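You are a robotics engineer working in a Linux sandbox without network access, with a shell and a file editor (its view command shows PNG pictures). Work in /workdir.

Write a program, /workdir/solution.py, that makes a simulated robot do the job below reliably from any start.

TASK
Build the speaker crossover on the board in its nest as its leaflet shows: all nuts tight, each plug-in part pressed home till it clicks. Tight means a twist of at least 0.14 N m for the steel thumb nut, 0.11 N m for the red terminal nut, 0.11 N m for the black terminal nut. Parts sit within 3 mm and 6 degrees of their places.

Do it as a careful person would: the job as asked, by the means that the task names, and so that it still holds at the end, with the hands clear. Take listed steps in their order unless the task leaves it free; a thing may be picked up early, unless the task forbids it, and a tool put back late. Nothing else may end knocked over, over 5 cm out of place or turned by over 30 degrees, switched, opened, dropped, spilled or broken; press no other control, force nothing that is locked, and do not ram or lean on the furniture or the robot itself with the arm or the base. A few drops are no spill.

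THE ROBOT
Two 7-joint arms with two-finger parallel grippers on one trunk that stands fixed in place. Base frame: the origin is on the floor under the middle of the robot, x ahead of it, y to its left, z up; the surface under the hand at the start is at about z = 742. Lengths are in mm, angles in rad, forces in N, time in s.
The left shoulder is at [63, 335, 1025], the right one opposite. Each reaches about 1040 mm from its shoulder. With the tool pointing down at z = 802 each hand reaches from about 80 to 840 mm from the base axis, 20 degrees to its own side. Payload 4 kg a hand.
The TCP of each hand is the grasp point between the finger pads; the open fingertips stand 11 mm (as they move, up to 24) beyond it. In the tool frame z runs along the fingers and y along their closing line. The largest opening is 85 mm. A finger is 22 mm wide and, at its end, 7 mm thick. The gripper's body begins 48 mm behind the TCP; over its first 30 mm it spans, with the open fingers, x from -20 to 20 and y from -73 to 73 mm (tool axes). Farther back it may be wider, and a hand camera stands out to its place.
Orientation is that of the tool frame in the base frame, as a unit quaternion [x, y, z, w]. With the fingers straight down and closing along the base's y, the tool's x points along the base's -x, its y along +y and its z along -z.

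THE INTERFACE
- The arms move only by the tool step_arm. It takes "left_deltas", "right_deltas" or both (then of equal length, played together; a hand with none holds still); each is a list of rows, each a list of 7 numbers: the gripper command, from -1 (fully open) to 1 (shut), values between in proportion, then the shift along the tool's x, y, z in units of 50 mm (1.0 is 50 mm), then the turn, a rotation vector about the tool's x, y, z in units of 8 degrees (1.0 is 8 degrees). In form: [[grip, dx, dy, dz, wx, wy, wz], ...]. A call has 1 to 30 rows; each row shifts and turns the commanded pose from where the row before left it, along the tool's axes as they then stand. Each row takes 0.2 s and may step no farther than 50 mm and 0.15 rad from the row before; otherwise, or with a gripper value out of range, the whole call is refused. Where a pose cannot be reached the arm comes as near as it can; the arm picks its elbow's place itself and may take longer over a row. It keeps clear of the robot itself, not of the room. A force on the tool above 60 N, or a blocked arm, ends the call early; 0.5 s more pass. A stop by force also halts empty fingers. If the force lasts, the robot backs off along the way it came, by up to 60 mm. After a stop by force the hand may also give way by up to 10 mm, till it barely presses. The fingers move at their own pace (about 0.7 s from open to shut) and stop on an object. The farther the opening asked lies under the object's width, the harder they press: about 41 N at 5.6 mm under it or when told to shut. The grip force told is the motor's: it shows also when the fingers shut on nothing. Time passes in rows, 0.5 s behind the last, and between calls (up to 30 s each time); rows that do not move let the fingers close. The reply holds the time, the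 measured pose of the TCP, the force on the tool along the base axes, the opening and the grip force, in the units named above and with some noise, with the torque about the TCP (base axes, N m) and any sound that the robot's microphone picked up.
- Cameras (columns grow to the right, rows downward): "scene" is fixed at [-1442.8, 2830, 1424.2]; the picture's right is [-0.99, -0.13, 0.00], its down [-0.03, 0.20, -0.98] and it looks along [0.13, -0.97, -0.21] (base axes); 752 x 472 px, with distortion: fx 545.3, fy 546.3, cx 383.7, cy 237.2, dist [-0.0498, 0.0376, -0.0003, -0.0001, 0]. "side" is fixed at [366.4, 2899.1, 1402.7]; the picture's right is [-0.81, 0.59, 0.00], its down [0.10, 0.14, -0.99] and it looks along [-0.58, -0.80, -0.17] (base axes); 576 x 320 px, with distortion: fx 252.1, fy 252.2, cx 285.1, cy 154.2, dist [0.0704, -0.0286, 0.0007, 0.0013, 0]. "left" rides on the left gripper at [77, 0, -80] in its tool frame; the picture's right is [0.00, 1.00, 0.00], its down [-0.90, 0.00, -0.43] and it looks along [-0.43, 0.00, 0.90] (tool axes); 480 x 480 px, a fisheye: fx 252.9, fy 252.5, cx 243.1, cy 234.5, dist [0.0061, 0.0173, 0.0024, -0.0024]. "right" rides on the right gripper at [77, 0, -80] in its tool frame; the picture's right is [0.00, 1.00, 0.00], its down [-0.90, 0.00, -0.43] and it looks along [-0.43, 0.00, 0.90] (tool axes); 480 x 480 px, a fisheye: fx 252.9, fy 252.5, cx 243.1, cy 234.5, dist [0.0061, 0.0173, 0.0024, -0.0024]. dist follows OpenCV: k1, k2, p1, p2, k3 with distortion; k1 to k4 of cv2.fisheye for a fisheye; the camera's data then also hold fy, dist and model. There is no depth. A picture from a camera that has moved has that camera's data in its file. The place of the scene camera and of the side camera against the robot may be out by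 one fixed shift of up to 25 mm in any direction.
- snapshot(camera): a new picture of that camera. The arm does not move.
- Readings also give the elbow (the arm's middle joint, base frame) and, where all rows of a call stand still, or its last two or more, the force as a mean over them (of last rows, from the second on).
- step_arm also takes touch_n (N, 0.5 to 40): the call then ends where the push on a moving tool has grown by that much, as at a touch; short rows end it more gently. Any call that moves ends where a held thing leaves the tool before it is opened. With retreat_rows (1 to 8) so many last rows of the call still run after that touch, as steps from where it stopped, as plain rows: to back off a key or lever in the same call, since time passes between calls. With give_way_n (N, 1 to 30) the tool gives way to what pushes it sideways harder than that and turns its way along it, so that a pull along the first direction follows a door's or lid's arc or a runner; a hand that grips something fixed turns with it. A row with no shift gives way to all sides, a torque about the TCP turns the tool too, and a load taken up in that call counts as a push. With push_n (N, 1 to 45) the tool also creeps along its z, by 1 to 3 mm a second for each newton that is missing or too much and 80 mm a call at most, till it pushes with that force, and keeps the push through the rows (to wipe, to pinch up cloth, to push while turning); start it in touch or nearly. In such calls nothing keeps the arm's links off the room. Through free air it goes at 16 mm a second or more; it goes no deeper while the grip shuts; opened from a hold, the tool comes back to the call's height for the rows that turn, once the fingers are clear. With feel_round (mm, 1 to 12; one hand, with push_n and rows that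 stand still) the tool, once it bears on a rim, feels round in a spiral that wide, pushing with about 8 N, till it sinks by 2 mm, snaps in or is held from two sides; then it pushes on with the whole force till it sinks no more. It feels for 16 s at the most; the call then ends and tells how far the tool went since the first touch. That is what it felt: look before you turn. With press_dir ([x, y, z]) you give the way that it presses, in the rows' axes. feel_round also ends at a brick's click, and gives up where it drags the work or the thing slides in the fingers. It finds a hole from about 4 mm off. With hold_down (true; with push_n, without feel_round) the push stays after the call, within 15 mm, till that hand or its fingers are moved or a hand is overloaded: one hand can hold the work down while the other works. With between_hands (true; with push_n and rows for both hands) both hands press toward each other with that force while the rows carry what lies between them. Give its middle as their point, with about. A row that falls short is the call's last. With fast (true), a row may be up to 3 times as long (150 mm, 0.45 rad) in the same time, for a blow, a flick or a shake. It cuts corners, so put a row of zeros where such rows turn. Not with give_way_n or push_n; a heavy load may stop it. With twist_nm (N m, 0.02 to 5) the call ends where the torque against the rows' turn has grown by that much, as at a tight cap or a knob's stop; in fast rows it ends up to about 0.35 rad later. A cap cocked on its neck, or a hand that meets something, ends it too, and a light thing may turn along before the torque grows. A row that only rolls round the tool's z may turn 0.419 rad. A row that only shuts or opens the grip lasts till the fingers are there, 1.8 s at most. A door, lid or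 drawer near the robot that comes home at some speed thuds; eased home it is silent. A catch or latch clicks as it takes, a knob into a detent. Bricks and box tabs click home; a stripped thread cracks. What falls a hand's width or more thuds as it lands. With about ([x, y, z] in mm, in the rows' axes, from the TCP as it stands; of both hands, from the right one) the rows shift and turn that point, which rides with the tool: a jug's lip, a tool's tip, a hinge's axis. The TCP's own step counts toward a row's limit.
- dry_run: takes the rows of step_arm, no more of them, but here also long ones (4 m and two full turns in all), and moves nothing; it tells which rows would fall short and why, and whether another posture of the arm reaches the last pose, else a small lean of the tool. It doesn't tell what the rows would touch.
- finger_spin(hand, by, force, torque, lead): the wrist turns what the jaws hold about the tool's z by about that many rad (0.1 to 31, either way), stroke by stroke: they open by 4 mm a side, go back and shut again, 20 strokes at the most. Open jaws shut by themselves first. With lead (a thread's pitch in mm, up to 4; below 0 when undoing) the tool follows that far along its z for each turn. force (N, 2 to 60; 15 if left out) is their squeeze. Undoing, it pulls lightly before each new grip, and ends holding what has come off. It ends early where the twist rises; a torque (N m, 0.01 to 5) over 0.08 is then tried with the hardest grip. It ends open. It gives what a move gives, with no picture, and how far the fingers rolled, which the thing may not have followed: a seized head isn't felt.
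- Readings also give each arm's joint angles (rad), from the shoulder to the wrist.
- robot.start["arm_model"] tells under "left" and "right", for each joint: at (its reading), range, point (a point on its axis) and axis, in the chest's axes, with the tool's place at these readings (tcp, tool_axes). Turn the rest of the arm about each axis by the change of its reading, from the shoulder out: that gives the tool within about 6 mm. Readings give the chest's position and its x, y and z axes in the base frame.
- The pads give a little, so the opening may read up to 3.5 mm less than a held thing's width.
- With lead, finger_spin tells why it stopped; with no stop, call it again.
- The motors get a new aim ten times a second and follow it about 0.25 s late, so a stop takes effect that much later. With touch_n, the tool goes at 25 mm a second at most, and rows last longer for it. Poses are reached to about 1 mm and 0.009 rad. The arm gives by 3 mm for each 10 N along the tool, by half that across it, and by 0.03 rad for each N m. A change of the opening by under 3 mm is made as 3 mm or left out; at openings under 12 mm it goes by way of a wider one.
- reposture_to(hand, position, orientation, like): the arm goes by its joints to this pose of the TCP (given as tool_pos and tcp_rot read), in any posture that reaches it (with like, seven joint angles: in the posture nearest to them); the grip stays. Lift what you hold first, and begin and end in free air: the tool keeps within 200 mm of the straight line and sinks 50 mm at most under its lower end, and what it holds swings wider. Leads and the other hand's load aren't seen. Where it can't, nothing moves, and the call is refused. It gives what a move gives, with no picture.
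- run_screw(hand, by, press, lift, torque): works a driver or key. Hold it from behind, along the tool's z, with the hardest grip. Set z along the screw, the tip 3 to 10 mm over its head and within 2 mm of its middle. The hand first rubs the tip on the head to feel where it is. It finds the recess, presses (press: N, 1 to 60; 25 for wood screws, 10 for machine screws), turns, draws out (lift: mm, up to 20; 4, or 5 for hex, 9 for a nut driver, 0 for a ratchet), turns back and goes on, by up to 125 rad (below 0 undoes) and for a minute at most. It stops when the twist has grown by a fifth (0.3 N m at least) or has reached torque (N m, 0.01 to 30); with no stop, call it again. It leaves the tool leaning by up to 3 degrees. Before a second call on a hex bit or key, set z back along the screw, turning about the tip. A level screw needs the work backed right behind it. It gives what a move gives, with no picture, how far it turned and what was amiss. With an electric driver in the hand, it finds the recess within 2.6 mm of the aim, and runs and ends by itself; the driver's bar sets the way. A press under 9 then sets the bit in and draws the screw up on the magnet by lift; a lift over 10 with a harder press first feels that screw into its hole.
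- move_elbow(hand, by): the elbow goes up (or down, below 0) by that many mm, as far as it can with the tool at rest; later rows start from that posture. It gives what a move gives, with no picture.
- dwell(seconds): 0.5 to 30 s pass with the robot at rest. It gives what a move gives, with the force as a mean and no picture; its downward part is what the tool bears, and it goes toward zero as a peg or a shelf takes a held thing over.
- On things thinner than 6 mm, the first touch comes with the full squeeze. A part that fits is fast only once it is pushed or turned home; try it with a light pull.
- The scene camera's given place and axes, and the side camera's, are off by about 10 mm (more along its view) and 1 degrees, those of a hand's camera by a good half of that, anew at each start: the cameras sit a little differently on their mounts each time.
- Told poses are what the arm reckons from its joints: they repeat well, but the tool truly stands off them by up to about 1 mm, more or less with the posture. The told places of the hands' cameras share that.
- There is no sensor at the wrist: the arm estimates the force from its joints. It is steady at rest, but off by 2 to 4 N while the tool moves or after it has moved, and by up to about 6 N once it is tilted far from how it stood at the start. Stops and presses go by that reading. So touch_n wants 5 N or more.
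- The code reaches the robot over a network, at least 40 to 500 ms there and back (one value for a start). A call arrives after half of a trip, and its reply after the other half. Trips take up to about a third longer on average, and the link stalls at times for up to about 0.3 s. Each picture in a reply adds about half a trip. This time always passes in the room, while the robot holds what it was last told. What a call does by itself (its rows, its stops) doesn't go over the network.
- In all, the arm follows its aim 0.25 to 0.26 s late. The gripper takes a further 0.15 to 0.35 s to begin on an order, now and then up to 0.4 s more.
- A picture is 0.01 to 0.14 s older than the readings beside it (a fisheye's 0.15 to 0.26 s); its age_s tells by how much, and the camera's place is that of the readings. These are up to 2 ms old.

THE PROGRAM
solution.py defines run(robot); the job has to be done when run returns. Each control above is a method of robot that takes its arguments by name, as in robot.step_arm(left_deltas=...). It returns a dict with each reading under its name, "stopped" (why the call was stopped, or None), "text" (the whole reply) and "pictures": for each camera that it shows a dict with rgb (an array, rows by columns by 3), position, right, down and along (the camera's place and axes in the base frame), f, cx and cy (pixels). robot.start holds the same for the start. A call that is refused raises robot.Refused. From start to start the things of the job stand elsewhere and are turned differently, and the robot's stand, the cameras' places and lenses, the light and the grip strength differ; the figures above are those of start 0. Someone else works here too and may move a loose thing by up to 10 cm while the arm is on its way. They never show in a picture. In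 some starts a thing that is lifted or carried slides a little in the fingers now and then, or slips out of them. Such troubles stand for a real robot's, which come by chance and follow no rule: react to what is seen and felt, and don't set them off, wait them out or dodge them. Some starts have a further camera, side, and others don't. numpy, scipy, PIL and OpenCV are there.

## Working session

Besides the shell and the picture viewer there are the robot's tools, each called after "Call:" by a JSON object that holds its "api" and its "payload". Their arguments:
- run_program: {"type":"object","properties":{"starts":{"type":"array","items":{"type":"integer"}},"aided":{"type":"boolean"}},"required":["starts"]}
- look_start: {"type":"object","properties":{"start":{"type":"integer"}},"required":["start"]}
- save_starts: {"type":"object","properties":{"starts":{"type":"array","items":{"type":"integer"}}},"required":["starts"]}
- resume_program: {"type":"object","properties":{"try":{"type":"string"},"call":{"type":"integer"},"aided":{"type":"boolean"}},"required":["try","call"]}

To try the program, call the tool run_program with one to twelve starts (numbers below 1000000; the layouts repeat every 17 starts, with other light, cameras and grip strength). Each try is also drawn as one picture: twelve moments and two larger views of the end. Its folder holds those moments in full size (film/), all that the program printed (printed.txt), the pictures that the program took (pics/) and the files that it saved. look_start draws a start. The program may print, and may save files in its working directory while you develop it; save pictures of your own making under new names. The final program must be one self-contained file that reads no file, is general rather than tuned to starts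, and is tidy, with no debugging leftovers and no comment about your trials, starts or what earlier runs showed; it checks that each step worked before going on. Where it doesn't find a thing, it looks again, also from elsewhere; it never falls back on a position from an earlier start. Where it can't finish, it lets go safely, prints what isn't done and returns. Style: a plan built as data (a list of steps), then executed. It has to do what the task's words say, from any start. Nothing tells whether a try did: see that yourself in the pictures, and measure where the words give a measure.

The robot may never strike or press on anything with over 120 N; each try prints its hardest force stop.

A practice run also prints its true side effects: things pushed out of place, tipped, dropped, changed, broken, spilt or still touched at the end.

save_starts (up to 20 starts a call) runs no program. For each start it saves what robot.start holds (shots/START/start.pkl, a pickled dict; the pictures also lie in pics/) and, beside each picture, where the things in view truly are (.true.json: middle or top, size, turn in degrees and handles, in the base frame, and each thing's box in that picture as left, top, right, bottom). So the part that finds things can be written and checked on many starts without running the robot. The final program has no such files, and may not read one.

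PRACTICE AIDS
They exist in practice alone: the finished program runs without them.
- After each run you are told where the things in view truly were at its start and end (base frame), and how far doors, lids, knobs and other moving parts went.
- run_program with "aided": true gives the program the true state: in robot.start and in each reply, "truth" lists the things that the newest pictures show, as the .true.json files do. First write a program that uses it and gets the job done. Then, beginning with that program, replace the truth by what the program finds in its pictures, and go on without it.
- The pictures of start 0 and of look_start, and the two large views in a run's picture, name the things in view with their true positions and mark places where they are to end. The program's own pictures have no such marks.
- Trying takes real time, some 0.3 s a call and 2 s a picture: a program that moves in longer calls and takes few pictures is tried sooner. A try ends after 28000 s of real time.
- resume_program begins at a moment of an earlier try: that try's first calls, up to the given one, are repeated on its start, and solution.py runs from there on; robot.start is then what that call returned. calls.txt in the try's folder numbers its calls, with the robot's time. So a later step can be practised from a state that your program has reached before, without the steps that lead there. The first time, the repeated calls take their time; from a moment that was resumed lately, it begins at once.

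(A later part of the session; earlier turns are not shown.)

```bash
cd /workdir; cat src/10_head.py src/20_view.py
```

```text
"""Builds the speaker crossover with the right hand, guided by that hand's camera.

Lengths are in mm, angles in degrees (joints in rad), forces in N. A frame is a 4 x 4 matrix.
"""
import functools
import itertools
from dataclasses import dataclass

import cv2
import numpy as np
from scipy import ndimage
from scipy.optimize import least_squares
from scipy.spatial.transform import Rotation


# ------------------------------------------------------------------ the kit


@dataclass(frozen=True)
class Kind:
    """A kind of part. Its frame is at its middle, with z up when it is mounted."""

    name: str
    size: tuple
    colour: tuple
    grip_depth: float      # how far below its top the fingertips reach when it is mounted
    bore: float = 0.0
    foot: float = 0.0      # height of the narrow foot under a nut's knurled body

    @property
    def round(self):
        return self.bore > 0

    @property
    def half(self):
        return np.array(self.size) / 2


RED_NUT = Kind("red terminal nut", (20, 20, 18), (170, 63, 49), 8, 6.6, 4.5)
BLACK_NUT = Kind("black terminal nut", (20, 20, 18), (54, 51, 44), 8, 6.6, 4.5)
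THUMB_NUT = Kind("steel thumb nut", (22, 22, 14), (183, 171, 153), 9, 6.6, 3.5)
LARGE_COIL = Kind("large coil", (56, 56, 26), (70, 64, 58), 17, 8.0)
MEDIUM_COIL = Kind("medium coil", (44, 44, 22), (70, 64, 58), 14, 8.0)
SMALL_COIL = Kind("small coil", (34, 34, 18), (70, 64, 58), 11, 8.0)
DISC = Kind("clamp disc", (27, 27, 8), (239, 227, 206), 6, 7.4)
RED_CAP = Kind("red capacitor", (40, 22, 30), (200, 78, 61), 21)
YELLOW_CAP = Kind("yellow capacitor", (32, 18, 26), (201, 161, 41), 17)
BLUE_CAP = Kind("blue capacitor", (25, 14, 22), (82, 131, 172), 13)
RESISTOR = Kind("white resistor", (18, 12, 34), (208, 194, 166), 23)
FUSE = Kind("pink fuse", (20, 10, 20), (215, 108, 128), 12)
LOW_PLUG = Kind("green LOW plug", (24, 16, 20), (78, 150, 75), 12)
HIGH_PLUG = Kind("orange HIGH plug", (20, 14, 20), (225, 125, 45), 12)


@dataclass(frozen=True)
class Step:
    """One part of the leaflet: how it goes on, and where, in the board's frame."""

    action: str
    kind: Kind
    x: float
    y: float
    seat: float = 0.0      # height of the part's underside when it is home
    entry: float = 5.0     # height of the stud's tip or the socket's rim
    twist: float = 0.0     # least twist of a tight nut, N m


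PLAN = [
    Step("screw", BLACK_NUT, -64, 72, seat=12, entry=22, twist=0.11),
    Step("screw", RED_NUT, -64, 112, seat=12, entry=22, twist=0.11),
    Step("slide", LARGE_COIL, 46, 85, entry=46),
    Step("slide", MEDIUM_COIL, 46, 0, entry=42),
    Step("slide", SMALL_COIL, 46, -80, entry=38),
    Step("slide", DISC, 46, 85, seat=26, entry=46),
    Step("slide", DISC, 46, 0, seat=22, entry=42),
    Step("slide", DISC, 46, -80, seat=18, entry=38),
    Step("screw", THUMB_NUT, 46, 85, seat=34, entry=46, twist=0.14),
    Step("screw", THUMB_NUT, 46, 0, seat=30, entry=42, twist=0.14),
    Step("screw", THUMB_NUT, 46, -80, seat=26, entry=38, twist=0.14),
    Step("plug", BLUE_CAP, -16, -92),
    Step("plug", BLUE_CAP, -16, -34),
    Step("plug", YELLOW_CAP, -16, 28),
    Step("plug", RED_CAP, -16, 92),
    Step("plug", HIGH_PLUG, -64, -106),
    Step("plug", LOW_PLUG, -64, -69),
    Step("plug", FUSE, -64, -32),
    Step("plug", RESISTOR, -64, 2),
    Step("plug", RESISTOR, -64, 35),
]
SOCKETS = [step for step in PLAN if step.action == "plug"]
KINDS = list(dict.fromkeys(step.kind for step in PLAN))

# The board's frame is at the middle of its top face, with x away from the robot.
BOARD_HALF = (85, 130)
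BOARD_COLOUR, MAT_COLOUR, BENCH_COLOUR = (215, 165, 90), (92, 107, 120), (160, 125, 84)
RINGS = [(46, 85, 29.6), (46, 0, 23.7), (46, -80, 18.7)]
TRACKS = [(7.9, -76, 81), (-40.15, -102, 104)]
EDGE_ROUNDING = 0.2
THREAD_PITCH = 1.0
SOCKET_WALL, SOCKET_PLAY, SOCKET_HEIGHT, SOCKET_CHAMFER = 3.35, 0.4, 4.8, 3.0
MAT_EDGE, MAT_HALF_WIDTH = -120, 367
MAT_LEVEL, BENCH_LEVEL = -18.0, -20.0
BOARD_TOP = 742 - MAT_LEVEL


class Trouble(Exception):
    """A step did not work out."""


# ------------------------------------------------------------------ geometry

UP = np.array([0, 0, 1.0])


def frame(position=(0, 0, 0), axes=None):
    result = np.eye(4)
    result[:3, 3] = position
    if axes is not None:
        result[:3, :3] = axes
    return result


def turn(vector):
    return Rotation.from_rotvec(np.array(vector, float), degrees=True).as_matrix()


def nudge(six):
    """The frame of a small shift and a turn about its own origin."""
    return frame(six[:3], turn(six[3:]))


def moved(thing, six):
    """A frame shifted along, and turned in place about, its parent's axes."""
    return frame(thing[:3, 3] + six[:3], turn(six[3:]) @ thing[:3, :3])


def apply(transform, points):
    return np.asarray(points, float) @ transform[:3, :3].T + transform[:3, 3]


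def inverse(transform):
    return frame(-transform[:3, 3] @ transform[:3, :3], transform[:3, :3].T)


def unit(vectors):
    return vectors / (np.linalg.norm(vectors, axis=-1, keepdims=True) + 1e-12)


def heading(vector):
    return np.degrees(np.arctan2(vector[1], vector[0]))


def angle_between(a, b):
    return np.degrees(np.arccos(np.clip(unit(np.asarray(a, float)) @ unit(np.asarray(b, float)), -1, 1)))


def lifted(thing, height):
    return frame(thing[:3, 3] + height * UP, thing[:3, :3])


def six_between(start, end):
    """The shift and turn that lead from one frame to the other, in the first one's axes."""
    change = inverse(start) @ end
    return np.r_[change[:3, 3], Rotation.from_matrix(change[:3, :3]).as_rotvec(degrees=True)]


def frames_between(start, end, stride):
    """Evenly spaced frames from just after `start` to `end`."""
    change = six_between(start, end)
    count = int(max(np.linalg.norm(change[:3]) / stride, np.linalg.norm(change[3:]) / 7.5)) + 1
    return [start @ nudge(change * (index + 1) / count) for index in range(count)]


def nearest_axes(columns):
    left, _, right = np.linalg.svd(np.array(columns, float).T)
    return left @ right


def squared(axes, direction):
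    """The axes turned just enough for the nearest of them to lie along the direction."""
    nearest = axes[:, abs(direction @ axes).argmax()]
    across = np.cross(nearest * np.sign(nearest @ direction), direction)
    return turn(unit(across) * np.degrees(np.arcsin(np.linalg.norm(across)))) @ axes


@dataclass
class Solid:
    """A box, or a cylinder about its frame's z."""

    frame: np.ndarray
    half: np.ndarray
    round: bool = False

    @staticmethod
    def spanning(one, other, round=False):
        one, other = np.array(one, float), np.array(other, float)
        return Solid(frame((one + other) / 2), abs(other - one) / 2, round)

    def within(self, parent):
        return Solid(parent @ self.frame, self.half, self.round)

    def grown(self, margin):
        return Solid(self.frame, self.half + margin, self.round)

    def gaps(self, points):
        """How far each point is from the solid; below zero inside it."""
        local = abs(apply(inverse(self.frame), points))
        if self.round:
            local[..., :2] = np.hypot(local[..., :1], local[..., 1:2]) * (1, 0)
        excess = local - self.half
        return np.linalg.norm(np.maximum(excess, 0), axis=-1) + np.minimum(excess.max(-1), 0)

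    def hides(self, eye, points):
        """For each point, whether the solid's box stands between it and the eye."""
        local = inverse(self.frame)
        start = apply(local, eye)
        way = apply(local, points) - start + 1e-9
        first, second = (-self.half - start) / way, (self.half - start) / way
        enter, leave = np.minimum(first, second).max(-1), np.maximum(first, second).min(-1)
        return (enter < leave) & (enter < 1) & (leave > 0)

    def skin(self, spacing):
        """Points all over the surface."""
        ticks = [np.linspace(-half, half, int(2 * half / spacing) + 2) for half in self.half]
        grid = np.stack(np.meshgrid(*ticks), -1).reshape(-1, 3)
        grid = grid[(abs(grid) > self.half - 1e-6).any(1)]
        if self.round:
            grid[:, :2] = unit(grid[:, :2]) * abs(grid[:, :2]).max(1, keepdims=True)
        return apply(self.frame, grid)


@dataclass(eq=False)
class Part:
    kind: Kind
    frame: np.ndarray

    @property
    def solid(self):
        return Solid(self.frame, self.kind.half, self.kind.round)

    @property
    def turns_to_go(self):
        """How many quarter turns it takes to set the part upright."""
        top = abs(self.frame[2, 2]) if self.kind.round and not self.kind.foot else self.frame[2, 2]
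        return round(np.degrees(np.arccos(np.clip(top, -1, 1))) / 90)


# ------------------------------------------------------------------ the hand's shape

CAMERA_MOUNT = frame((77, 0, -80), [[0, -0.90283, -0.43], [1, 0, 0], [0, -0.43, 0.90283]])
FULL_OPENING = 85.0
FINGER_HALF_WIDTH = 11.0
PALM = Solid.spanning((-30, -25, -100), (30, 25, -57))
HAND_BODY = [Solid.spanning((-38, -38, -140), (38, 38, -68), round=True),
             Solid.spanning((-46, -46, -200), (46, 46, -125), round=True),
             Solid.spanning((-58, -19, -125), (-30, 19, -85)),
             Solid.spanning((68, -13, -135), (100, 13, -80)),
             Solid.spanning((40, -45, -185), (80, 45, -135))]


def hand_axes(yaw, tilt=0.0):
    """At yaw 0 the camera is on the robot's side of the fingers; a positive tilt raises it."""
    return Rotation.from_euler("ZY", [yaw, tilt], degrees=True).as_matrix() @ np.diag([-1.0, 1, -1])


def fingertip(opening):
    """How far the fingertips stand beyond the TCP; they swing on links."""
    return np.sqrt(57.15 ** 2 - (opening / 2 - 6) ** 2) - 32.8


def fingers(opening):
    """The pads, their backs and the links, in the tool's frame."""
    gap, tip = opening / 2, fingertip(opening)
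    # Half the width, the inner and outer y, and how far behind the fingertip each box begins and ends.
    boxes = [(11, gap, gap + 7.5, 0, 38), (8, gap + 7, gap + 14.5, 6, 40), (20, gap, gap + 19, 37, 48),
             (18, 0.8 * gap, gap + 33, 44, 58), (20, 0.3 * gap, min(gap + 48, 75), 58, 72),
             (20, 0, max(gap + 33, 64), 72, 120)]
    return [Solid.spanning((-half, side * inner, tip - begin), (half, side * outer, tip - end))
            for half, inner, outer, begin, end in boxes for side in (-1, 1)] + [PALM]


@functools.cache
def hand_points(opening):
    """Points all over the hand, each with the room that it needs round it."""
    solids = fingers(opening)
    groups = [(solids[:4], 7, 0), (solids[4:8], 10, 3), (solids[8:] + HAND_BODY, 16, 7)]
    skins = [(solid.skin(spacing), room) for group, spacing, room in groups for solid in group]
    return np.vstack([skin for skin, _ in skins]), np.concatenate([np.full(len(skin), room) for skin, room in skins])
# ------------------------------------------------------------------ pictures


class View:
    """One picture of the hand's fisheye camera."""

    def __init__(self, picture, opening, mount_error):
        self.told = frame(picture["position"], nearest_axes([picture[name] for name in ("right", "down", "along")]))
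        self.tool = self.told @ inverse(CAMERA_MOUNT)
        self.rgb = np.asarray(picture["rgb"], np.float32)
        self.focal = np.array([picture["f"], picture["fy"]])
        self.centre = np.array([picture["cx"], picture["cy"]])
        self.lens = np.r_[picture["dist"][::-1], 1]
        self.opening = opening
        self.calibrate(mount_error)

    def calibrate(self, mount_error):
        self.camera = self.told @ mount_error
        self.eye = self.camera[:3, 3]

    def pixels(self, seen):
        """The pixels of points given in the camera's frame."""
        aside = np.hypot(seen[..., 0], seen[..., 1]) + 1e-9
        angle = np.arctan2(aside, seen[..., 2])
        scale = angle * np.polyval(self.lens, angle * angle) / aside
        return seen[..., :2] * scale[..., None] * self.focal + self.centre

    def project(self, points):
        return self.pixels(apply(inverse(self.camera), points))

    def shows(self, points, solids=(), margin=1.0):
        """Which points lie in the picture and are not behind the fingers or other solids."""
        pixels = self.project(points)
        size = np.array(self.rgb.shape[1::-1])
        clear = ((pixels > 5) & (pixels < size - 6)).all(-1)
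        clear &= np.linalg.norm(pixels - self.centre, axis=-1) < 0.555 * size[0]
        for solid in [*(finger.within(self.tool).grown(margin) for finger in fingers(self.opening)), *solids]:
            clear &= ~solid.hides(self.eye, points)
        return clear

    def sample(self, pixels, image=None):
        grid = pixels.reshape(-1, pixels.shape[-2], 2).astype(np.float32)
        values = cv2.remap(self.rgb if image is None else image, grid[..., 0], grid[..., 1], cv2.INTER_LINEAR)
        return values.reshape(*pixels.shape[:-1], -1)

    def colours(self, points):
        return self.sample(self.project(points))


def plane_grid(low, high, step, z):
    """Points on a level plane; rows run along x and columns along y."""
    xs, ys = np.arange(low[0], high[0], step), np.arange(low[1], high[1], step)
    return np.stack(np.meshgrid(xs, ys, [float(z)], indexing="ij"), -1)[:, :, 0]


# ------------------------------------------------------------------ fitting outlines to pictures

ANY_EDGE, DARK_TO_BRIGHT, WHITE_LINE, DARK_LINE = range(4)
EDGE_NOISE = 0.5


@dataclass
class Outline:
    """Points on a model's visible edges, each with the edge's direction and look."""

    points: np.ndarray
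    along: np.ndarray
    style: np.ndarray

    @staticmethod
    def join(pieces):
        return Outline(np.vstack([points for points, _, _ in pieces]),
                       np.vstack([np.broadcast_to(along, points.shape) for points, along, _ in pieces]),
                       np.concatenate([np.full(len(points), style) for points, _, style in pieces]))

    def only(self, chosen):
        return Outline(self.points[chosen], self.along[chosen], self.style[chosen])


def circle(middle, radius, count):
    """Points on a level circle, their outward directions and their tangents."""
    angles = (np.arange(count) + 0.5) * 2 * np.pi / count
    outward = np.stack([np.cos(angles), np.sin(angles), 0 * angles], 1)
    return np.array(middle, float) + radius * outward, outward, np.cross(UP, outward)


def match_edges(view, outline, seen, reach):
    """Looks across each model edge for the real one, up to `reach` steps off.

    A step is a pixel, or more where the edge is so near that its bevel shows.
    """
    pixels = view.pixels(apply(seen, outline.points))
    step = np.maximum(1, 160 / np.linalg.norm(apply(seen, outline.points), axis=1, keepdims=True))
    along = unit(view.pixels(apply(seen, outline.points + 0.1 * outline.along)) - pixels)
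    across = along[:, ::-1] * (-1, 1)
    offsets = np.arange(-reach - 6, reach + 6.1, 0.25)
    line = pixels[:, None] + offsets[:, None] * (step * across)[:, None]
    profile = np.mean([view.sample(line + shift * along[:, None]) for shift in (-1, 0, 1)], 0)
    profile = 16 * np.sqrt(profile + 4)

    def slope(values, width, order):
        return ndimage.gaussian_filter1d(values, 4 * width, axis=1, order=order) * (4 * width) ** order

    responses = [np.linalg.norm(slope(profile, 0.6, 1), axis=2), slope(profile.max(2), 0.7, 1),
                 -slope(profile[..., 2], 1, 2), 2 * slope(profile[..., 1], 1.8, 2)]
    response = np.choose(outline.style[:, None], responses)
    peak = np.zeros_like(response, bool)
    peak[:, 1:-1] = (response[:, 1:-1] >= response[:, :-2]) & (response[:, 1:-1] > response[:, 2:])
    merit = response * peak * (abs(offsets) <= reach) * (1 - 0.5 * (offsets / reach) ** 2)
    rows, best = np.arange(len(pixels)), np.clip(merit.argmax(1), 1, len(offsets) - 2)
    before, at, after = (response[rows, best + shift] for shift in (-1, 0, 1))
    found = merit[rows, best] > 2.5
    offset = offsets[best] + 0.125 * (before - after) / np.minimum(before - 2 * at + after, -1e-6)
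    return outline.points[found], (pixels + offset[:, None] * step * across)[found], (across / step)[found]


def fit_outlines(views, outlines, seen, spread, reaches):
    """Finds the parameters for which `seen(view, parameters)` lays each outline on its picture.

    `spread` tells how far each parameter is expected to lie from zero. Returns the
    parameters and the share of the outlines' points that came to lie on an edge.
    """
    spread = np.asarray(spread, float)
    free = spread > 0
    parameters = np.zeros(len(spread))
    pairs = [(view, outline) for view, outline in zip(views, outlines) if len(outline.points) >= 4]
    if not pairs:
        return parameters, 0.0

    def gaps(values):
        parameters[free] = values
        return np.concatenate([((view.pixels(apply(seen(view, parameters), points)) - pixels) * across).sum(1)
                               for (view, _), (points, pixels, across) in zip(pairs, matches)])

    def misfit(values, slack):
        """Wide gaps count for little, as they are likely to be other things' edges."""
        scaled = gaps(values) / slack
        return np.r_[slack * np.sign(scaled) * np.sqrt(np.log1p(scaled ** 2)), EDGE_NOISE * values / spread[free]]

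    for reach in reaches:
        matches = [match_edges(view, outline, seen(view, parameters), reach) for view, outline in pairs]
        remaining = gaps(least_squares(misfit, parameters[free], args=(0.2 * reach,), max_nfev=12).x)
    return parameters, (abs(remaining) < 0.8).sum() / sum(len(outline.points) for _, outline in pairs)


# ------------------------------------------------------------------ seeing the board


def board_outline(view, board, solids=(), filled=(), margin=1.0):
    """The white rings, the copper tracks and the black socket frames."""
    eye = apply(inverse(board), view.eye)
    pieces = []
    for x, y, radius in RINGS:
        points, _, along = circle((x, y, 0), radius, 36)
        pieces.append((points, along, WHITE_LINE))
    for x, first, last in TRACKS:
        pieces.append((np.linspace((x, first, 0), (x, last, 0), 30), (0, 1, 0), DARK_LINE))
    for socket, outward in itertools.product(SOCKETS, np.array([(1, 0, 0), (0, 1, 0), (-1, 0, 0), (0, -1, 0)])):
        along = np.cross(UP, outward)
        half = socket.kind.half[[1, 0, 2]]
        side = (socket.x, socket.y, 0) + outward * half + np.linspace(-0.65, 0.65, 5)[:, None] * along * half
        beyond = (eye - side[2]) @ outward
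        pieces.append((side + outward * SOCKET_WALL + UP * SOCKET_HEIGHT * (beyond < SOCKET_WALL), along, DARK_TO_BRIGHT))
        if socket not in filled:
            pieces.append((side + outward * SOCKET_PLAY + UP * SOCKET_CHAMFER * (beyond > 0), -along, DARK_TO_BRIGHT))
    outline = Outline.join(pieces)
    return outline.only(view.shows(apply(board, outline.points), solids, margin))


def board_pattern(step):
    """A rough picture of the empty board from above."""
    grid = plane_grid(-np.array(BOARD_HALF), BOARD_HALF, step, 0)
    pattern = np.full(grid.shape, BOARD_COLOUR, np.float32)
    for socket in SOCKETS:
        outside = (abs(grid[..., :2] - (socket.x, socket.y)) - socket.kind.half[[1, 0]]).max(-1)
        pattern[outside < SOCKET_WALL] = 30
        pattern[outside < 0] = socket.kind.colour
    return pattern


def fine_detail(image):
    return cv2.GaussianBlur(image, (0, 0), 1) - cv2.GaussianBlur(image, (0, 0), 7)


def spot_board(view, known_yaw=None):
    """The board's rough frame, or None if the picture doesn't show it."""
    step = 2.0
    pattern = fine_detail(board_pattern(step))
    grid = plane_grid((-400, -450), (400, 450), step, 0)
    best, best_score = None, 0.45
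    for yaw in range(-21, 22, 3) if known_yaw is None else [known_yaw]:
        plane = frame((*view.tool[:2, 3], BOARD_TOP), turn((0, 0, yaw)))
        scores = cv2.matchTemplate(fine_detail(view.colours(apply(plane, grid))), pattern, cv2.TM_CCOEFF_NORMED)
        _, score, _, (column, row) = cv2.minMaxLoc(scores)
        if score > best_score:
            best, best_score = plane @ frame(grid[row, column] + (*BOARD_HALF, 0)), score
    return best


def calibrate(close, wide, board):
    """Fits the board's frame and the error of the camera's mount to pictures from all sides.

    Returns both, and the share of the board's edges that the pictures bear out.
    """
    mount_error, support = np.eye(4), 0.0
    spread = np.array([6, 6, 6, 0.7, 0.7, 0.7, 12, 12, 3, 0, 0, 3])
    spotted = [(view, rough) for view in close if (rough := spot_board(view, heading(board[:, 0]))) is not None]
    if len(spotted) < 4:
        return board, mount_error, support

    def seen(view, change):
        return inverse(view.told @ mount_error @ nudge(change[:6])) @ moved(board, change[6:])

    def misfit(scaled):
        middle = (-40, 0, 0)
        gaps = [view.pixels(apply(seen(view, scaled * spread), middle)) - view.project(apply(rough, middle))
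                for view, rough in spotted]
        return np.concatenate([*gaps, scaled])

    change = least_squares(misfit, np.zeros(12), loss="soft_l1", f_scale=2).x * spread
    for views, reaches in ((close, (6, 4, 3)), (close + wide, (3, 2, 2)), ((), ())):
        mount_error, board = mount_error @ nudge(change[:6]), moved(board, change[6:])
        for view in close + wide:
            view.calibrate(mount_error)
        if reaches:
            outlines = [board_outline(view, board, margin=3) for view in views]
            change, support = fit_outlines(views, outlines, seen, spread, reaches)
    return board, mount_error, support
```

```bash
cd /workdir; cat src/30_parts.py src/50_arm.py
```

```text
# ------------------------------------------------------------------ seeing the leaflet

LEAFLET = Solid.spanning((0, -210, 0), (12, 210, 260))


def leaflet_frame(board, x, y, yaw):
    return board @ frame((x, y, MAT_LEVEL), turn((0, 0, yaw)) @ turn((0, 30, 0)))


def find_leaflet(views, board):
    """The leaning leaflet, found by the white margin along its foot and sides."""
    foot = np.linspace((0, -100, 0), (0, 100, 0), 12)
    sides = np.vstack([np.linspace((0, y, 8), (0, y, 60), 6) for y in (-210, 210)])

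    def whitest(choices, edge, inward):
        probes = np.array([apply(leaflet_frame(board, *choice), [edge + 3 * inward, edge - 3 * inward]) for choice in choices])
        contrast = sum(-np.diff(view.colours(probes).min(-1), axis=1)[:, 0].clip(-60, 60) * view.shows(probes).all(1)
                       for view in views)
        return choices[contrast.sum(1).argmax()]

    x, _, yaw = whitest(list(itertools.product(range(110, 300, 2), [0], range(-10, 11))), foot, UP)
    slope = np.tan(np.radians(yaw))
    x, y, yaw = whitest([(x - slope * y, y, yaw) for y in range(-200, 201, 2)], sides, -unit(sides * (0, 1, 0)))
    return LEAFLET.within(leaflet_frame(board, x, y, yaw))


# ------------------------------------------------------------------ seeing the parts

UPRIGHT, ON_ITS_BACK, ON_ITS_END = np.eye(3), turn((90, 0, 0)), turn((0, 90, 0))


def stances(kind):
    """The ways in which a part can rest; the first is the one it comes in."""
    return [UPRIGHT, ON_ITS_BACK] if kind.round else [ON_ITS_BACK, UPRIGHT, ON_ITS_END]


def part_outline(view, part, solids=()):
    """The edges of a part that face the camera."""
    kind, pieces = part.kind, []
    eye = apply(inverse(part.frame), view.eye)
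    if kind.round:
        for end in (-1, 1):
            middle = max(end * kind.half[2], kind.foot - kind.half[2]) * UP
            points, outward, along = circle(middle, kind.half[0], 28)
            end_shows = end * (eye - middle)[2] > 0
            shows = (((eye - points) * outward).sum(1) > 0) | end_shows
            pieces.append((points[shows], along[shows], ANY_EDGE))
            if end_shows:
                pieces.append((*circle(middle, kind.bore / 2, 10)[::2], ANY_EDGE))
        if np.hypot(*eye[:2]) > 2 * kind.size[0]:
            for side in (-1, 1):
                limb = turn(UP * side * np.degrees(np.arccos(kind.half[0] / np.hypot(*eye[:2])))) @ unit(eye * (1, 1, 0))
                heights = np.linspace(kind.foot - 0.7 * kind.half[2], 0.7 * kind.half[2], 4)
                pieces.append((limb * kind.half + heights[:, None] * UP, UP, ANY_EDGE))
    else:
        normals = np.vstack([np.eye(3), -np.eye(3)])
        for one, other in itertools.combinations(normals, 2):
            along, middle = np.cross(one, other), (one + other) * (kind.half - EDGE_ROUNDING)
            if along.any() and max(unit(eye - middle) @ one, unit(eye - middle) @ other) > 0:
                pieces.append((middle + np.linspace(-0.7, 0.7, 6)[:, None] * along * kind.half, along, ANY_EDGE))
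    outline = Outline.join(pieces)
    return outline.only(view.shows(apply(part.frame, outline.points), solids))


def nearest_views(views, part, solids, count):
    """The closest of the views that show a part."""
    showing = [view for view in views if view.shows(part.solid.skin(100), solids).mean() > 0.7]
    return sorted(showing, key=lambda view: np.linalg.norm(view.eye - part.frame[:3, 3]))[:count]


def fit_part(views, part, solids, spread, reaches):
    """The part moved onto its edges in the pictures, and the share of its edges that they bear out."""
    outlines = [part_outline(view, part, solids) for view in views]
    change, support = fit_outlines(views, outlines, lambda view, six: inverse(view.camera) @ moved(part.frame, six),
                                   spread, reaches)
    return Part(part.kind, moved(part.frame, change)), support


def fit_resting(views, part, bench, solids, reaches):
    """The same for a part that lies on the bench: level, unless it lies across the mat's edge."""
    if not bench.lies_flat(part.solid):
        return fit_part(views, part, solids, (3, 3, 0.5, 2, 2, 5), reaches)
    axes = squared(part.frame[:3, :3], UP)
    height = bench.level(part.frame[:3, 3]) + abs(axes[2]) @ part.kind.half
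    return fit_part(views, Part(part.kind, frame((*part.frame[:2, 3], height), axes)), solids, (3, 3, 0.1, 0, 0, 5), reaches)


def edge_field(views, corner, size, solids):
    """The edges on a level square seen from above, as complex numbers of twice their direction."""
    coarse = 8
    grid = apply(corner, plane_grid((3.5, 3.5), size, coarse, 0))
    fine = tuple(coarse * count for count in grid.shape[1::-1])
    total, weights = 0, 1e-12
    for view in views:
        shows = cv2.erode(view.shows(grid, solids).astype(np.float32), np.ones((3, 3)))
        weight = cv2.resize(shows * (300 / np.linalg.norm(grid - view.eye, axis=-1).astype(np.float32)) ** 6, fine)
        image = np.sqrt(view.sample(cv2.resize(view.project(grid).astype(np.float32), fine)) + 4)
        down, across = (cv2.Sobel(image, cv2.CV_32F, *order, scale=1 / 8) for order in ((0, 1), (1, 0)))
        tensor = ((down + 1j * across) ** 2).sum(-1)
        total = total + weight * tensor / (cv2.dilate(abs(tensor), np.ones((5, 5))) + 0.04)
        weights = weights + weight
    return total / weights


def top_outline(kind, axes):
    """The rim of a resting part's top, as a pattern to lay on an edge field."""
    if kind.round and axes[2, 2] > 0.9:
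        points, outward, _ = map(np.vstack, zip(circle(0, kind.half[0], 90), circle(0, kind.bore / 2, 20)))
    else:
        sides = [(side * axis, other * (kind.half @ abs(other @ axes)))
                 for axis, other in itertools.permutations([unit(a) for a in axes.T if abs(a[2]) < 0.1]) for side in (1, -1)]
        points = np.vstack([out * (kind.half @ abs(out @ axes)) + np.linspace(-0.85, 0.85, 25)[:, None] * along
                            for out, along in sides])
        outward = np.repeat([out for out, _ in sides], 25, 0)
    reach = int(np.linalg.norm(points, axis=1).max()) + 2
    pattern = np.zeros((2 * reach + 1, 2 * reach + 1), np.complex64)
    np.add.at(pattern, tuple(np.rint(points[:, :2] + reach).astype(int).T), (outward[:, 0] + 1j * outward[:, 1]) ** 2)
    return pattern / len(points)


def likely_places(field, corner, kind, stance):
    """The parts whose tops fit an edge field best, each with how well."""
    best, best_yaw = np.full(field.shape, -1, np.float32), np.zeros(field.shape, np.int16)
    real, imaginary = field.real.copy(), field.imag.copy()
    for yaw in [0] if kind.round and stance is UPRIGHT else range(0, 180, 10):
        pattern = top_outline(kind, turn((0, 0, yaw)) @ stance)
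        score = cv2.filter2D(real, -1, pattern.real.copy()) + cv2.filter2D(imaginary, -1, pattern.imag.copy())
        best_yaw[score > best] = yaw
        best = np.maximum(best, score)
    peaks = np.argwhere((best == cv2.dilate(best, np.ones((15, 15)))) & (best > 0.2))
    depth = abs(stance[2]) @ kind.half
    for row, column in sorted(peaks, key=lambda peak: -best[tuple(peak)])[:30]:
        axes = turn((0, 0, best_yaw[row, column])) @ stance
        yield Part(kind, corner @ frame((row, column, -depth), axes)), best[row, column]


@functools.lru_cache(32)
def white_balance(view, bench):
    """The gains that give the mat and the bench their usual colours in a picture."""
    points = plane_grid((-360, -440), (160, 340), 20, MAT_LEVEL).reshape(-1, 3)
    usual = np.where(on_mat(points)[:, None], MAT_COLOUR, BENCH_COLOUR)
    points = apply(bench.board, points)
    shows = view.shows(points, [NEST.within(bench.board).grown(10)])
    return np.median((usual / (view.colours(points) + 1))[shows], 0) if shows.any() else np.ones(3)


def colour_misfit(views, part, bench):
    """How far the part's top is from its kind's colour, allowing for shade and glare."""
    points = part.solid.grown(-2).skin(4)
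    points = points[points[:, 2] > points[:, 2].max() - 2] + 2 * UP
    seen = np.array([np.median(view.colours(points)[shows], 0) * white_balance(view, bench)
                     for view in views if (shows := view.shows(points)).mean() > 0.5])
    if not len(seen):
        return np.inf
    shade, glare = (values.reshape(-1, 1) for values in np.meshgrid(np.arange(0.5, 1.5, 0.05), np.arange(0, 200, 6)))
    gaps = np.sqrt(seen[seen.sum(1).argmin()]) - np.sqrt(np.minimum(shade * part.kind.colour + glare, 270))
    return np.sqrt(((gaps / 0.5) ** 2).sum(1, keepdims=True) + ((shade - 1) / 0.25) ** 2 + glare / 25).min()


def print_misfit(view, part, solids):
    """How badly the ink on a part's faces agrees with its labels: one on the top, one high on each broad side."""
    u, v = np.meshgrid(*[np.linspace(-0.8, 0.8, 17)] * 2)
    side_label = (abs(u) < 0.65) * (np.exp(-((v - 0.47) / 0.18) ** 2) + 0.3 * (abs(v + 0.2) < 0.25))
    top_label = (abs(u) < 0.7) * np.exp(-(v / 0.35) ** 2)
    x, y, z = np.eye(3)
    faces = [(y, x, z, side_label), (-y, x, z, side_label), (z, x, y, top_label)]
    trend = np.stack([1 + 0 * u, u, v], -1).reshape(-1, 3)
    misfit = 0.0
    for normal, across, upward, label in faces:
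        points = apply(part.frame, (normal + u[..., None] * across + v[..., None] * upward) * part.kind.half)
        sight = view.eye - points[8, 8]
        facing = unit(sight) @ part.frame[:3, :3] @ normal
        if facing > 0.3 and view.shows(points, solids).all():
            ink = np.log(view.colours(points).sum(-1) + 20).ravel() * (1 if part.kind is RED_CAP else -1)
            label = label.ravel() - trend @ np.linalg.lstsq(trend, label.ravel(), rcond=None)[0]
            contrast = np.clip(ink @ label / (label @ label), -0.3, 0.3)
            misfit += (0.04 - contrast) * facing * (150 / np.linalg.norm(sight)) ** 2
    return misfit


def read_print(views, part, solids):
    """The part with its top end where its print shows it to be."""
    length, _, height = part.kind.size
    angles = [0] if part.kind.round else range(0, 360, 90 if abs(length - height) < 5 else 180)
    choices = [Part(part.kind, part.frame @ nudge((0, 0, 0, 0, angle, 0))) for angle in angles]
    return min(choices, key=lambda choice: sum(print_misfit(view, choice, solids) for view in views))


def find_parts(views, wanted, bench, low, high, any_stance):
    """Finds parts of the wanted kinds between two corners given in the board's frame."""
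    screens = [bench.leaflet.grown(8), NEST.within(bench.board)]
    taken = screens + [part.solid for part in bench.loose]
    candidates = []
    resting = [(abs(stance[2]) @ kind.size, kind, stance) for kind in dict.fromkeys(wanted)
               for stance in stances(kind)[:None if any_stance else 1]]
    for height, group in itertools.groupby(sorted(resting, key=lambda one: one[0]), lambda one: round(one[0])):
        corner = bench.board @ frame((*low, (MAT_LEVEL + BENCH_LEVEL) / 2 + height))
        field = edge_field(views, corner, np.subtract(high, low), screens)
        for _, kind, stance in group:
            for part, score in likely_places(field, corner, kind, stance):
                near = nearest_views(views, part, screens, 4)
                if not near or min(solid.gaps(part.frame[:3, 3]) for solid in taken) < 2:
                    continue
                if (misfit := colour_misfit(near, part, bench)) < 3.5:
                    part, support = fit_resting(near, part, bench, screens, (3, 2))
                    candidates.append((score + support - 0.06 * misfit ** 2, part, near))
                    part.stats = (score, support, misfit)  #dev
    missing, found = list(wanted), []
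    for merit, part, near in sorted(candidates, key=lambda candidate: -candidate[0]):
        if merit > 0.75 and part.kind in missing and all(other.solid.gaps(part.frame[:3, 3]) > 2 for other in found):
            missing.remove(part.kind)
            found.append(read_print(near, part, screens))
            found[-1].stats = (merit, *part.stats)  #dev
    find_parts.candidates = [(merit, part) for merit, part, _ in candidates]  #dev
    return found
# ------------------------------------------------------------------ the arm's shape


class Chain:
    """The kinematics of the right arm."""

    def __init__(self, start):
        model, chest = start["arm_model"]["right"], np.array(start["chest position"])
        self.home = np.array(model["at"])
        self.limits = np.array(model["range"])
        self.points = model["point"] + chest
        self.axes = unit(np.array(model["axis"], float))
        self.tool = frame(model["tcp"] + chest, nearest_axes(model["tool_axes"]))
        self.shoulder = self.points[1]
        self.upper_arm, self.forearm = np.linalg.norm(np.diff(self.points[1::2], axis=0), axis=1)
        self.wrist = apply(inverse(self.tool), self.points[5])

    def forward(self, joints):
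        """The tool's frame, and a point on each joint's axis with that axis."""
        turns = Rotation.from_rotvec(self.axes * (joints - self.home)[:, None]).as_matrix()
        link, points, axes = np.eye(4), [], []
        for point, axis, axes_turned in zip(self.points, self.axes, turns):
            points.append(apply(link, point))
            axes.append(link[:3, :3] @ axis)
            link = link @ frame(point - axes_turned @ point, axes_turned)
        return link @ self.tool, np.array(points), np.array(axes)

    def settle(self, joints, goal, free=slice(None)):
        """The joints that reach the goal by the least motion, as the robot picks them; or None."""
        joints = joints.copy()
        for _ in range(25):
            tool, points, axes = self.forward(joints)
            error = np.r_[(goal[:3, 3] - tool[:3, 3]) / 1000,
                          Rotation.from_matrix(goal[:3, :3] @ tool[:3, :3].T).as_rotvec()]
            if abs(error).max() < 3e-4:
                return (joints + np.pi) % (2 * np.pi) - np.pi
            rates = np.vstack([np.cross(axes, tool[:3, 3] - points).T / 1000, axes.T])[:, free]
            step = rates.T @ np.linalg.solve(rates @ rates.T + 1e-4 * np.eye(6), error)
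            joints[free] += step / max(1, 2 * abs(step).max())
        return None

    def comfortable(self, joints):
        """Whether the joints are off their limits, and elbow and wrist are not straight."""
        return (joints is not None and joints[3] > 0.25 and joints[5] > 0.4
                and (abs(joints - self.limits.mean(1)) < np.ptp(self.limits, axis=1) / 2 - 0.06).all())

    def posture(self, goal, swing):
        """Joints for the goal with the elbow up and the upper arm rolled by `swing`; or None."""
        wrist = apply(goal, self.wrist) - self.shoulder
        distance = np.linalg.norm(wrist)
        bend = (distance ** 2 - self.upper_arm ** 2 - self.forearm ** 2) / (2 * self.upper_arm * self.forearm)
        if not -0.85 < bend < 0.98:
            return None
        elbow = np.arccos(bend)
        lean = np.arccos(wrist[2] / distance) - np.arcsin(self.forearm * np.sin(elbow) / distance)
        joints = np.array([np.arctan2(wrist[1], wrist[0]), lean, swing, elbow, 0, 1, 0])
        tool = self.forward(joints)[0]
        joints[6] = np.radians(heading(-goal[:3, 0]) - heading(-tool[:3, 0]))
        joints = self.settle((joints + np.pi) % (2 * np.pi) - np.pi, goal, [0, 1, 3, 4, 5, 6])
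        return joints if self.comfortable(joints) else None

    def follow(self, joints, goals):
        """The joints along a path of rows; None where it gets uncomfortable."""
        path = []
        for goal in goals:
            after = self.settle(joints, goal)
            if not self.comfortable(after) or abs(after - joints).max() > 0.6:
                return None
            path.append(joints := after)
        return path

    def links(self, joints):
        """The tool's frame, and points along the upper arm, forearm and wrist."""
        tool, points, _ = self.forward(joints)
        corners = [points[1], points[3], points[5], apply(tool, (0, 0, -190))]
        return tool, np.vstack([np.linspace(start, end, 9) for start, end in zip(corners, corners[1:])])


LINK_RADIUS = 62.0


def is_clear(points, room, solids):
    """Whether every point has its room from every solid."""
    low, high = points.min(0), points.max(0)
    for solid in solids:
        middle = solid.frame[:3, 3]
        reach = abs(solid.frame[:3, :3]) @ solid.half + np.max(room)
        if ((middle + reach > low) & (middle - reach < high)).all() and (solid.gaps(points) < room).any():
            return False
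    return True


def hand_is_clear(tool, opening, solids):
    points, room = hand_points(round(opening))
    return is_clear(apply(tool, points), room, solids)


# ------------------------------------------------------------------ moving the arm

LEFT_PARK = (300, 500, 1100)


class Arm:
    """The right arm. Its moves tell whether they got to their goal."""

    def __init__(self, robot):
        self.robot = robot
        self.reply = robot.start
        self.chain = Chain(robot.start)
        self.grip = self.grip_for(self.opening)
        self.mount_error = np.eye(4)
        self.clicked = False

    @property
    def tool(self):
        return frame(self.reply["right_tool_pos"], Rotation.from_quat(self.reply["right_tcp_rot"]).as_matrix())

    @property
    def joints(self):
        return np.array(self.reply["right_joint angles"])

    @property
    def opening(self):
        return self.reply["right_width"]

    @property
    def stopped(self):
        return self.reply["stopped"] or ""

    @staticmethod
    def grip_for(opening):
        return float(np.clip(1 - 2 * opening / FULL_OPENING, -1, 1))

    def call(self, control, **arguments):
        self.reply = getattr(self.robot, control)(**arguments)
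        self.clicked |= any(sound in str(self.reply.get("heard")) for sound in ("snap", "click"))

    def play(self, changes, **options):
        rows = [[self.grip, *(float(value) for value in change / np.repeat((50, 8), 3))] for change in changes]
        self.call("step_arm", right_deltas=rows, **options)

    def rest(self, rows=2, **options):
        self.play(np.zeros((rows, 6)), **options)

    def jaws(self, opening):
        self.grip = self.grip_for(opening)
        self.rest(1)

    def look(self):
        """A picture, taken once the arm is at rest."""
        self.rest()
        return View(self.robot.snapshot(camera="right")["pictures"]["right"], self.opening, self.mount_error)

    def is_at(self, goal, slack):
        return abs(six_between(goal, self.tool)).max() < slack

    def slide(self, goal, stride=25.0, **options):
        """Goes straight to the goal."""
        for _ in range(3):
            path = [self.tool, *frames_between(self.tool, goal, stride)]
            changes = [six_between(*pair) for pair in zip(path, path[1:])]
            for first in range(0, len(changes), 30):
                self.play(changes[first:first + 30], **options)
                if self.stopped:
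                    return False
            if self.is_at(goal, 2):
                return True
            if np.linalg.norm(self.reply["right_contact_force"]) > 10:
                break
        return False

    def height_over(self, goal):
        return self.tool[2, 3] - goal[2, 3]

    def lower(self, goal):
        """Goes gently down to the goal and a little past it, until something is met; tells the height over it."""
        if self.height_over(goal) > 7:
            self.slide(lifted(goal, 4), 3, touch_n=8)
        for _ in range(2):
            self.slide(lifted(goal, -3), 1, touch_n=6)
            if self.height_over(goal) < 2.5:
                break
        return self.height_over(goal)

    def press(self, forces, **options):
        """Pushes along the fingers, harder each time, until something clicks; then eases off."""
        for force in forces:
            self.rest(6, push_n=force, **options)
            if self.clicked:
                break
        self.rest(6, push_n=2)

    def swing(self, joints, splits=2):
        """Goes to a posture by its joints; where the robot finds no way, by halves and then by rows."""
        goal = self.chain.forward(joints)[0]
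        try:
            self.call("reposture_to", hand="right", position=goal[:3, 3].tolist(), like=joints.tolist(),
                      orientation=Rotation.from_matrix(goal[:3, :3]).as_quat().tolist())
        except self.robot.Refused:
            note('refused', splits, self.joints.round(2), joints.round(2))  #dev
            if not splits:
                return all(self.slide(self.chain.forward(between)[0])
                           for between in np.linspace(self.joints, joints, 4)[1:])
            return self.swing((self.joints + joints) / 2, splits - 1) and self.swing(joints, splits - 1)
        return not self.stopped and self.is_at(goal, 5)

    def spin(self, angle, torque):
        """Screws what is between the jaws clockwise; tells whether the twist rose to the torque."""
        self.call("finger_spin", hand="right", by=angle, force=20, torque=torque, lead=THREAD_PITCH)
        self.grip = self.grip_for(self.opening)
        return "rose to the torque" in self.stopped

    def park_other_arm(self):
        """Takes the left hand out of the way."""
        axes = Rotation.from_quat(self.reply["left_tcp_rot"]).as_matrix()
        way = (np.array(LEFT_PARK) - self.reply["left_tool_pos"]) @ axes
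        count = int(np.linalg.norm(way) / 40) + 1
        self.call("step_arm", left_deltas=[[-1, *(way / count / 50).tolist(), 0, 0, 0]] * count)
```

```bash
cd /workdir; cat src/55_bench.py
```

```text
# ------------------------------------------------------------------ the workplace


NEST = Solid.spanning((-99, -144, -60), (99, 144, 5))
# What stands round the nest, in the board's frame, with some room to spare.
FURNITURE = [Solid.spanning((-375, -463, -60), (400, 1500, BENCH_LEVEL)),
             Solid.spanning((MAT_EDGE, -MAT_HALF_WIDTH, -60), (400, 1500, MAT_LEVEL)),
             NEST,
             Solid.spanning((-1500, -900, -760), (900, -457, 1500)),
             Solid.spanning((370, -900, -760), (900, 1500, 1500)),
             Solid.spanning((-1500, -900, -760), (-505, -60, 1500)),
             Solid.spanning((-130, 420, -60), (400, 1500, 0)),
             Solid.spanning((-150, 530, -60), (400, 1500, 90)),
             Solid.spanning((170, 480, -60), (400, 1500, 260))]
ROBOT_STAND = Solid.spanning((-200, -450, 0), (160, 450, 880))
HOVER = 80.0
LETTING_GO = 9.0


def on_mat(points):
    """Which points of the board's frame are over the mat."""
    return (points[..., 0] > MAT_EDGE) & (points[..., 1] > -MAT_HALF_WIDTH)


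class Bench:
    """What is known of the board, the leaflet and the parts."""

    def __init__(self, board):
        self.board = board
        self.leaflet = LEAFLET.grown(np.array([0, 150, 0])).within(leaflet_frame(board, 150, 0, 0))
        self.loose = []
        self.done = []

    def place_of(self, step, bottom):
        """The frame of a step's part, its label facing the robot, with its underside at a height over the board."""
        return self.board @ frame((step.x, step.y, bottom + step.kind.half[2]), turn((0, 0, -90)))

    def level(self, position):
        """The height of the mat or the bare bench at a place."""
        return self.board[2, 3] + np.where(on_mat(apply(inverse(self.board), position)), MAT_LEVEL, BENCH_LEVEL)

    def lies_flat(self, solid):
        return np.ptp(self.level(solid.grown(1).skin(15))) == 0

    def unaccounted(self):
        """The kinds of the parts that are neither on the board nor known to lie somewhere."""
        kinds = [step.kind for step in PLAN if step not in self.done]
        for part in self.loose:
            kinds.remove(part.kind)
        return kinds

    def mounted(self):
        """The studs, and the parts that are on the board."""
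        studs = [Solid.spanning((step.x - 3, step.y - 3, 0), (step.x + 3, step.y + 3, step.entry), round=True)
                 for step in PLAN if step.action == "screw"]
        return ([stud.within(self.board) for stud in studs]
                + [Part(step.kind, self.place_of(step, step.seat)).solid for step in self.done])

    def obstacles(self, but=None, margin=3):
        things = self.mounted() + [part.solid for part in self.loose if part is not but]
        return ([solid.within(self.board) for solid in FURNITURE] + [ROBOT_STAND, self.leaflet.grown(5)]
                + [solid.grown(margin) for solid in things])

    def hover_over(self, tool):
        return lifted(tool, max(0, self.board[2, 3] + HOVER - apply(tool, (0, 0, 24))[2]))


# ------------------------------------------------------------------ planning moves and grasps


@dataclass
class Hold:
    """How a part sits in the hand."""

    kind: Kind
    frame: np.ndarray
    width: float
    opening: float

    @property
    def solid(self):
        return Solid(self.frame, self.kind.half, self.kind.round)


@dataclass
class Visit:
    """A frame for the tool, and the frame and joints from which it is reached straight down."""

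    tool: np.ndarray
    hover: np.ndarray
    joints: np.ndarray


@dataclass
class Move:
    """A part taken up, and where it is set down again unless it is ready to be mounted."""

    hold: Hold
    take: Visit
    put: Visit = None


def closing_lines(part):
    """The level lines along which jaws can close on a part, with the part's frame and width for each."""
    if part.kind.round:
        frames = [part.frame @ nudge((0, 0, 0, 0, 0, spin)) for spin in range(0, 360, 15)]
        lines = [(spun[:3, 1], spun, part.kind.size[1]) for spun in frames]
    else:
        lines = [(side * axis, part.frame, width)
                 for axis, width in zip(part.frame[:3, :3].T, part.kind.size) for side in (1, -1)]
    return [(line, spun, width) for line, spun, width in lines if abs(line[2]) < 0.2]


def diagonals(part):
    """The same from corner to corner, for a box that can't be reached otherwise."""
    sides = [(line, width) for line, _, width in closing_lines(part) if not part.kind.round]
    corners = [one * length + other * width for (one, length), (other, width) in itertools.combinations(sides, 2)
               if abs(one @ other) < 0.5]
    return [(unit(corner), part.frame, np.linalg.norm(corner) - 0.8) for corner in corners]


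def grasp(kind, lying, yaw, tilt, width, floors):
    """The tool's frame for a grasp whose fingertips keep their distance from some of the part's faces.

    `floors` holds that distance with the direction, seen from the part's middle, of each such face.
    """
    axes = hand_axes(yaw, tilt)
    tip = 8 * axes[:, 2]
    for distance, way in floors:
        most = abs(way @ lying[:3, :3]) @ kind.half - distance - FINGER_HALF_WIDTH * abs(way @ axes[:, 0])
        tip -= way * max(0, tip @ way - most)
    return frame(lying[:3, 3] + tip - fingertip(width) * axes[:, 2], axes)


def hold_after(kind, lying, tool, width, opening):
    """How the part will sit once the jaws have centred and squared it."""
    held = inverse(tool) @ lying
    axes = squared(held[:3, :3], np.array([0, 1.0, 0])) if abs(held[1, :3]).max() > 0.97 else held[:3, :3]
    return Hold(kind, frame(held[:3, 3] * (1, 0, 1), axes), width, opening)


class Planner:
    """Finds postures, routes and grasps that keep hand and arm clear of everything."""

    def __init__(self, chain, bench):
        self.chain = chain
        self.bench = bench
        self.hub = chain.posture(frame(apply(bench.board, (-90, 40, 200)), hand_axes(180)), 0)

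    def posture_is_clear(self, joints, opening, solids, load=None):
        tool, links = self.chain.links(joints)
        return (is_clear(links, LINK_RADIUS, solids) and hand_is_clear(tool, opening, solids)
                and (load is None or is_clear(apply(tool, load.skin(15)), 8, solids)))

    def line_is_clear(self, start, end, opening, solids, load=None):
        count = int(abs(end - start) @ (16, 16, 10, 12, 8, 8, 5)) + 3
        return all(self.posture_is_clear(joints, opening, solids, load)
                   for joints in np.linspace(start, end, count)[1:-1])

    def hub_for(self, joints):
        return np.r_[self.hub[:6], joints[6]]

    def route(self, start, end, opening, solids, load=None):
        """The postures to go through on the way from one posture to another."""
        for stops in ([], [self.hub_for(start)], [self.hub_for(end)]):
            way = [start, *stops, end]
            if all(self.line_is_clear(*leg, opening, solids, load) for leg in zip(way, way[1:])):
                return stops
        return [self.hub_for(start), self.hub_for(end)]

    def visit(self, tool, openings, solids, hover=None):
        """A clear way to the tool's frame for the jaws at these openings, or None."""
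        hover = self.bench.hover_over(tool) if hover is None else hover
        path = frames_between(hover, tool, 12)
        if not all(hand_is_clear(goal, opening, solids) for goal in path[::-1] for opening in openings):
            return None
        for swing in (0, 0.45, -0.45, 0.9, -0.9):
            joints = self.chain.posture(hover, swing)
            below = None if joints is None else self.chain.follow(joints, path)
            if (below and all(is_clear(self.chain.links(one)[1], LINK_RADIUS, solids) for one in (joints, below[-1]))
                    and self.line_is_clear(joints, self.hub_for(joints), max(openings), solids)):
                return Visit(tool, hover, joints)
        return None

    def takes(self, part, choices, solids):
        """The moves that take the part, for choices of (line, frame, width, tilt, floors)."""
        for spare, (line, lying, width, tilt, floors) in itertools.product((16, LETTING_GO), choices):
            tool = grasp(part.kind, lying, heading(line) - 90, tilt, width, floors)
            if visit := self.visit(tool, (width + spare, width), solids):
                yield Move(hold_after(part.kind, lying, tool, width, width + spare), visit)

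    def mounting_move(self, part, solids):
        """An upright grasp from which the part can go on the board."""
        kind = part.kind
        if part.turns_to_go or not self.bench.lies_flat(part.solid):
            return None
        floors = [(kind.size[2] - kind.grip_depth, -UP)]
        choices = [(line, lying, width, 0, floors) for line, lying, width in closing_lines(part)
                   if width == kind.size[1] and abs(line @ lying[:3, 1]) > 0.9]
        choices.sort(key=lambda choice: choice[0][1])
        return next(self.takes(part, choices, solids), None)

    def free_spots(self, part):
        """Places with room round them, where the arm moves at ease; the best first."""
        places = apply(self.bench.board, plane_grid((-240, -300), (101, 301), 20, 0).reshape(-1, 3))
        places[:, 2] = self.bench.level(places)
        room = np.min([solid.gaps(places + 12 * UP) for solid in self.bench.obstacles(part)[2:]], 0)
        reach = np.linalg.norm((places - self.chain.shoulder)[:, :2], axis=1)
        merit = np.minimum(room, 80) - 0.3 * abs(reach - 480) - 0.08 * np.linalg.norm(places - part.frame[:3, 3], axis=1)
        spots = []
        for index in np.argsort(-merit):
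            if (room[index] > part.kind.half.max() + 18 and len(spots) < 8
                    and all(np.linalg.norm(places[index] - spot) > 70 for spot in spots)
                    and self.bench.lies_flat(Solid(frame(places[index]), np.full(3, part.kind.half.max() + 12)))):
                spots.append(places[index])
        return spots

    def puts(self, hold, axes, spots, solids):
        """The ways to set a held part down with its axes like these but for the heading, and how it then lies."""
        height = abs(axes[2]) @ hold.kind.half
        for spot, yaw in itertools.product(spots, range(0, 360, 20)):
            lying = frame(spot + height * UP, turn((0, 0, yaw)) @ axes)
            if visit := self.visit(lying @ inverse(hold.frame), (hold.opening, hold.width), solids):
                yield visit, Part(hold.kind, lying)

    def regrasps(self, part, quarter_turn, solids):
        """The moves that shift a part, or turn it a quarter towards upright, with the axes it gets."""
        tilts = (-38, 52, -32, 58, -44, 46) if quarter_turn else (0, 15, -15, 28, -28, 40, 52)
        for tilt, (line, lying, width) in [*itertools.product(tilts, closing_lines(part)),
                                           *itertools.product(tilts, [] if quarter_turn else diagonals(part))]:
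            tipping = turn(-np.sign(tilt) * 90 * quarter_turn * unit(line * (1, 1, 0)))
            axes = squared(tipping @ lying[:3, :3], UP)
            if Part(part.kind, frame(axes=axes)).turns_to_go == part.turns_to_go - quarter_turn:
                choice = (line, lying, width, tilt, [(2.5, -UP), (2.5, -UP @ tipping)])
                for move in itertools.islice(self.takes(part, [choice], solids), 1):
                    yield move, axes

    def first_move(self, part, original, shifts):
        """The first of the moves that bring a part into the hand upright, with so many shifts at most."""
        solids = self.bench.obstacles(original)
        if move := self.mounting_move(part, solids):
            return move
        for quarter_turn in [1] * (part.turns_to_go > 0) + [0] * (shifts > 0):
            spots = self.free_spots(original)
            for move, axes in itertools.islice(self.regrasps(part, quarter_turn, solids), 4):
                for put, after in itertools.islice(self.puts(move.hold, axes, spots, solids), 12):
                    if self.first_move(after, original, shifts - 1 + quarter_turn):
                        return Move(move.hold, move.take, put)
        return None

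    def next_move(self, part):
        return self.first_move(part, part, 0) or self.first_move(part, part, 1) or self.first_move(part, part, 2)

    def setting_down(self, hold, axes):
        """A visit that leaves a held part, with its axes like these, at a free spot; or None."""
        spots = self.free_spots(Part(hold.kind, self.bench.board))
        return next((visit for visit, _ in self.puts(hold, axes, spots, self.bench.obstacles())), None)

    def mounting(self, step, hold):
        """A visit that brings a held part home; or None."""
        place, solids = self.bench.place_of(step, step.seat), self.bench.obstacles(margin=0.5)
        yaw = heading(-(place @ inverse(hold.frame))[:, 0])
        for spin in np.array([180, 210, 150, 270, 90]) - yaw if step.kind.round else (0, 180):
            tool = place @ nudge((0, 0, 0, 0, 0, spin)) @ inverse(hold.frame)
            if visit := self.visit(tool, (hold.width + LETTING_GO,), solids):
                return visit
        return None

    def vantage(self, point, yaw, tilt, distance, opening):
        """A place from which the camera looks at a point, from that side if it can; or None."""
        solids = self.bench.obstacles()
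        for side, lean in itertools.product((0, 180, 90, -90), (0, 15, -15)):
            axes = hand_axes(yaw + side, tilt + lean)
            tool = frame(point - axes @ (40, 0, distance), axes)
            if visit := self.visit(tool, (opening,), solids, hover=tool):
                return visit
        return None
```

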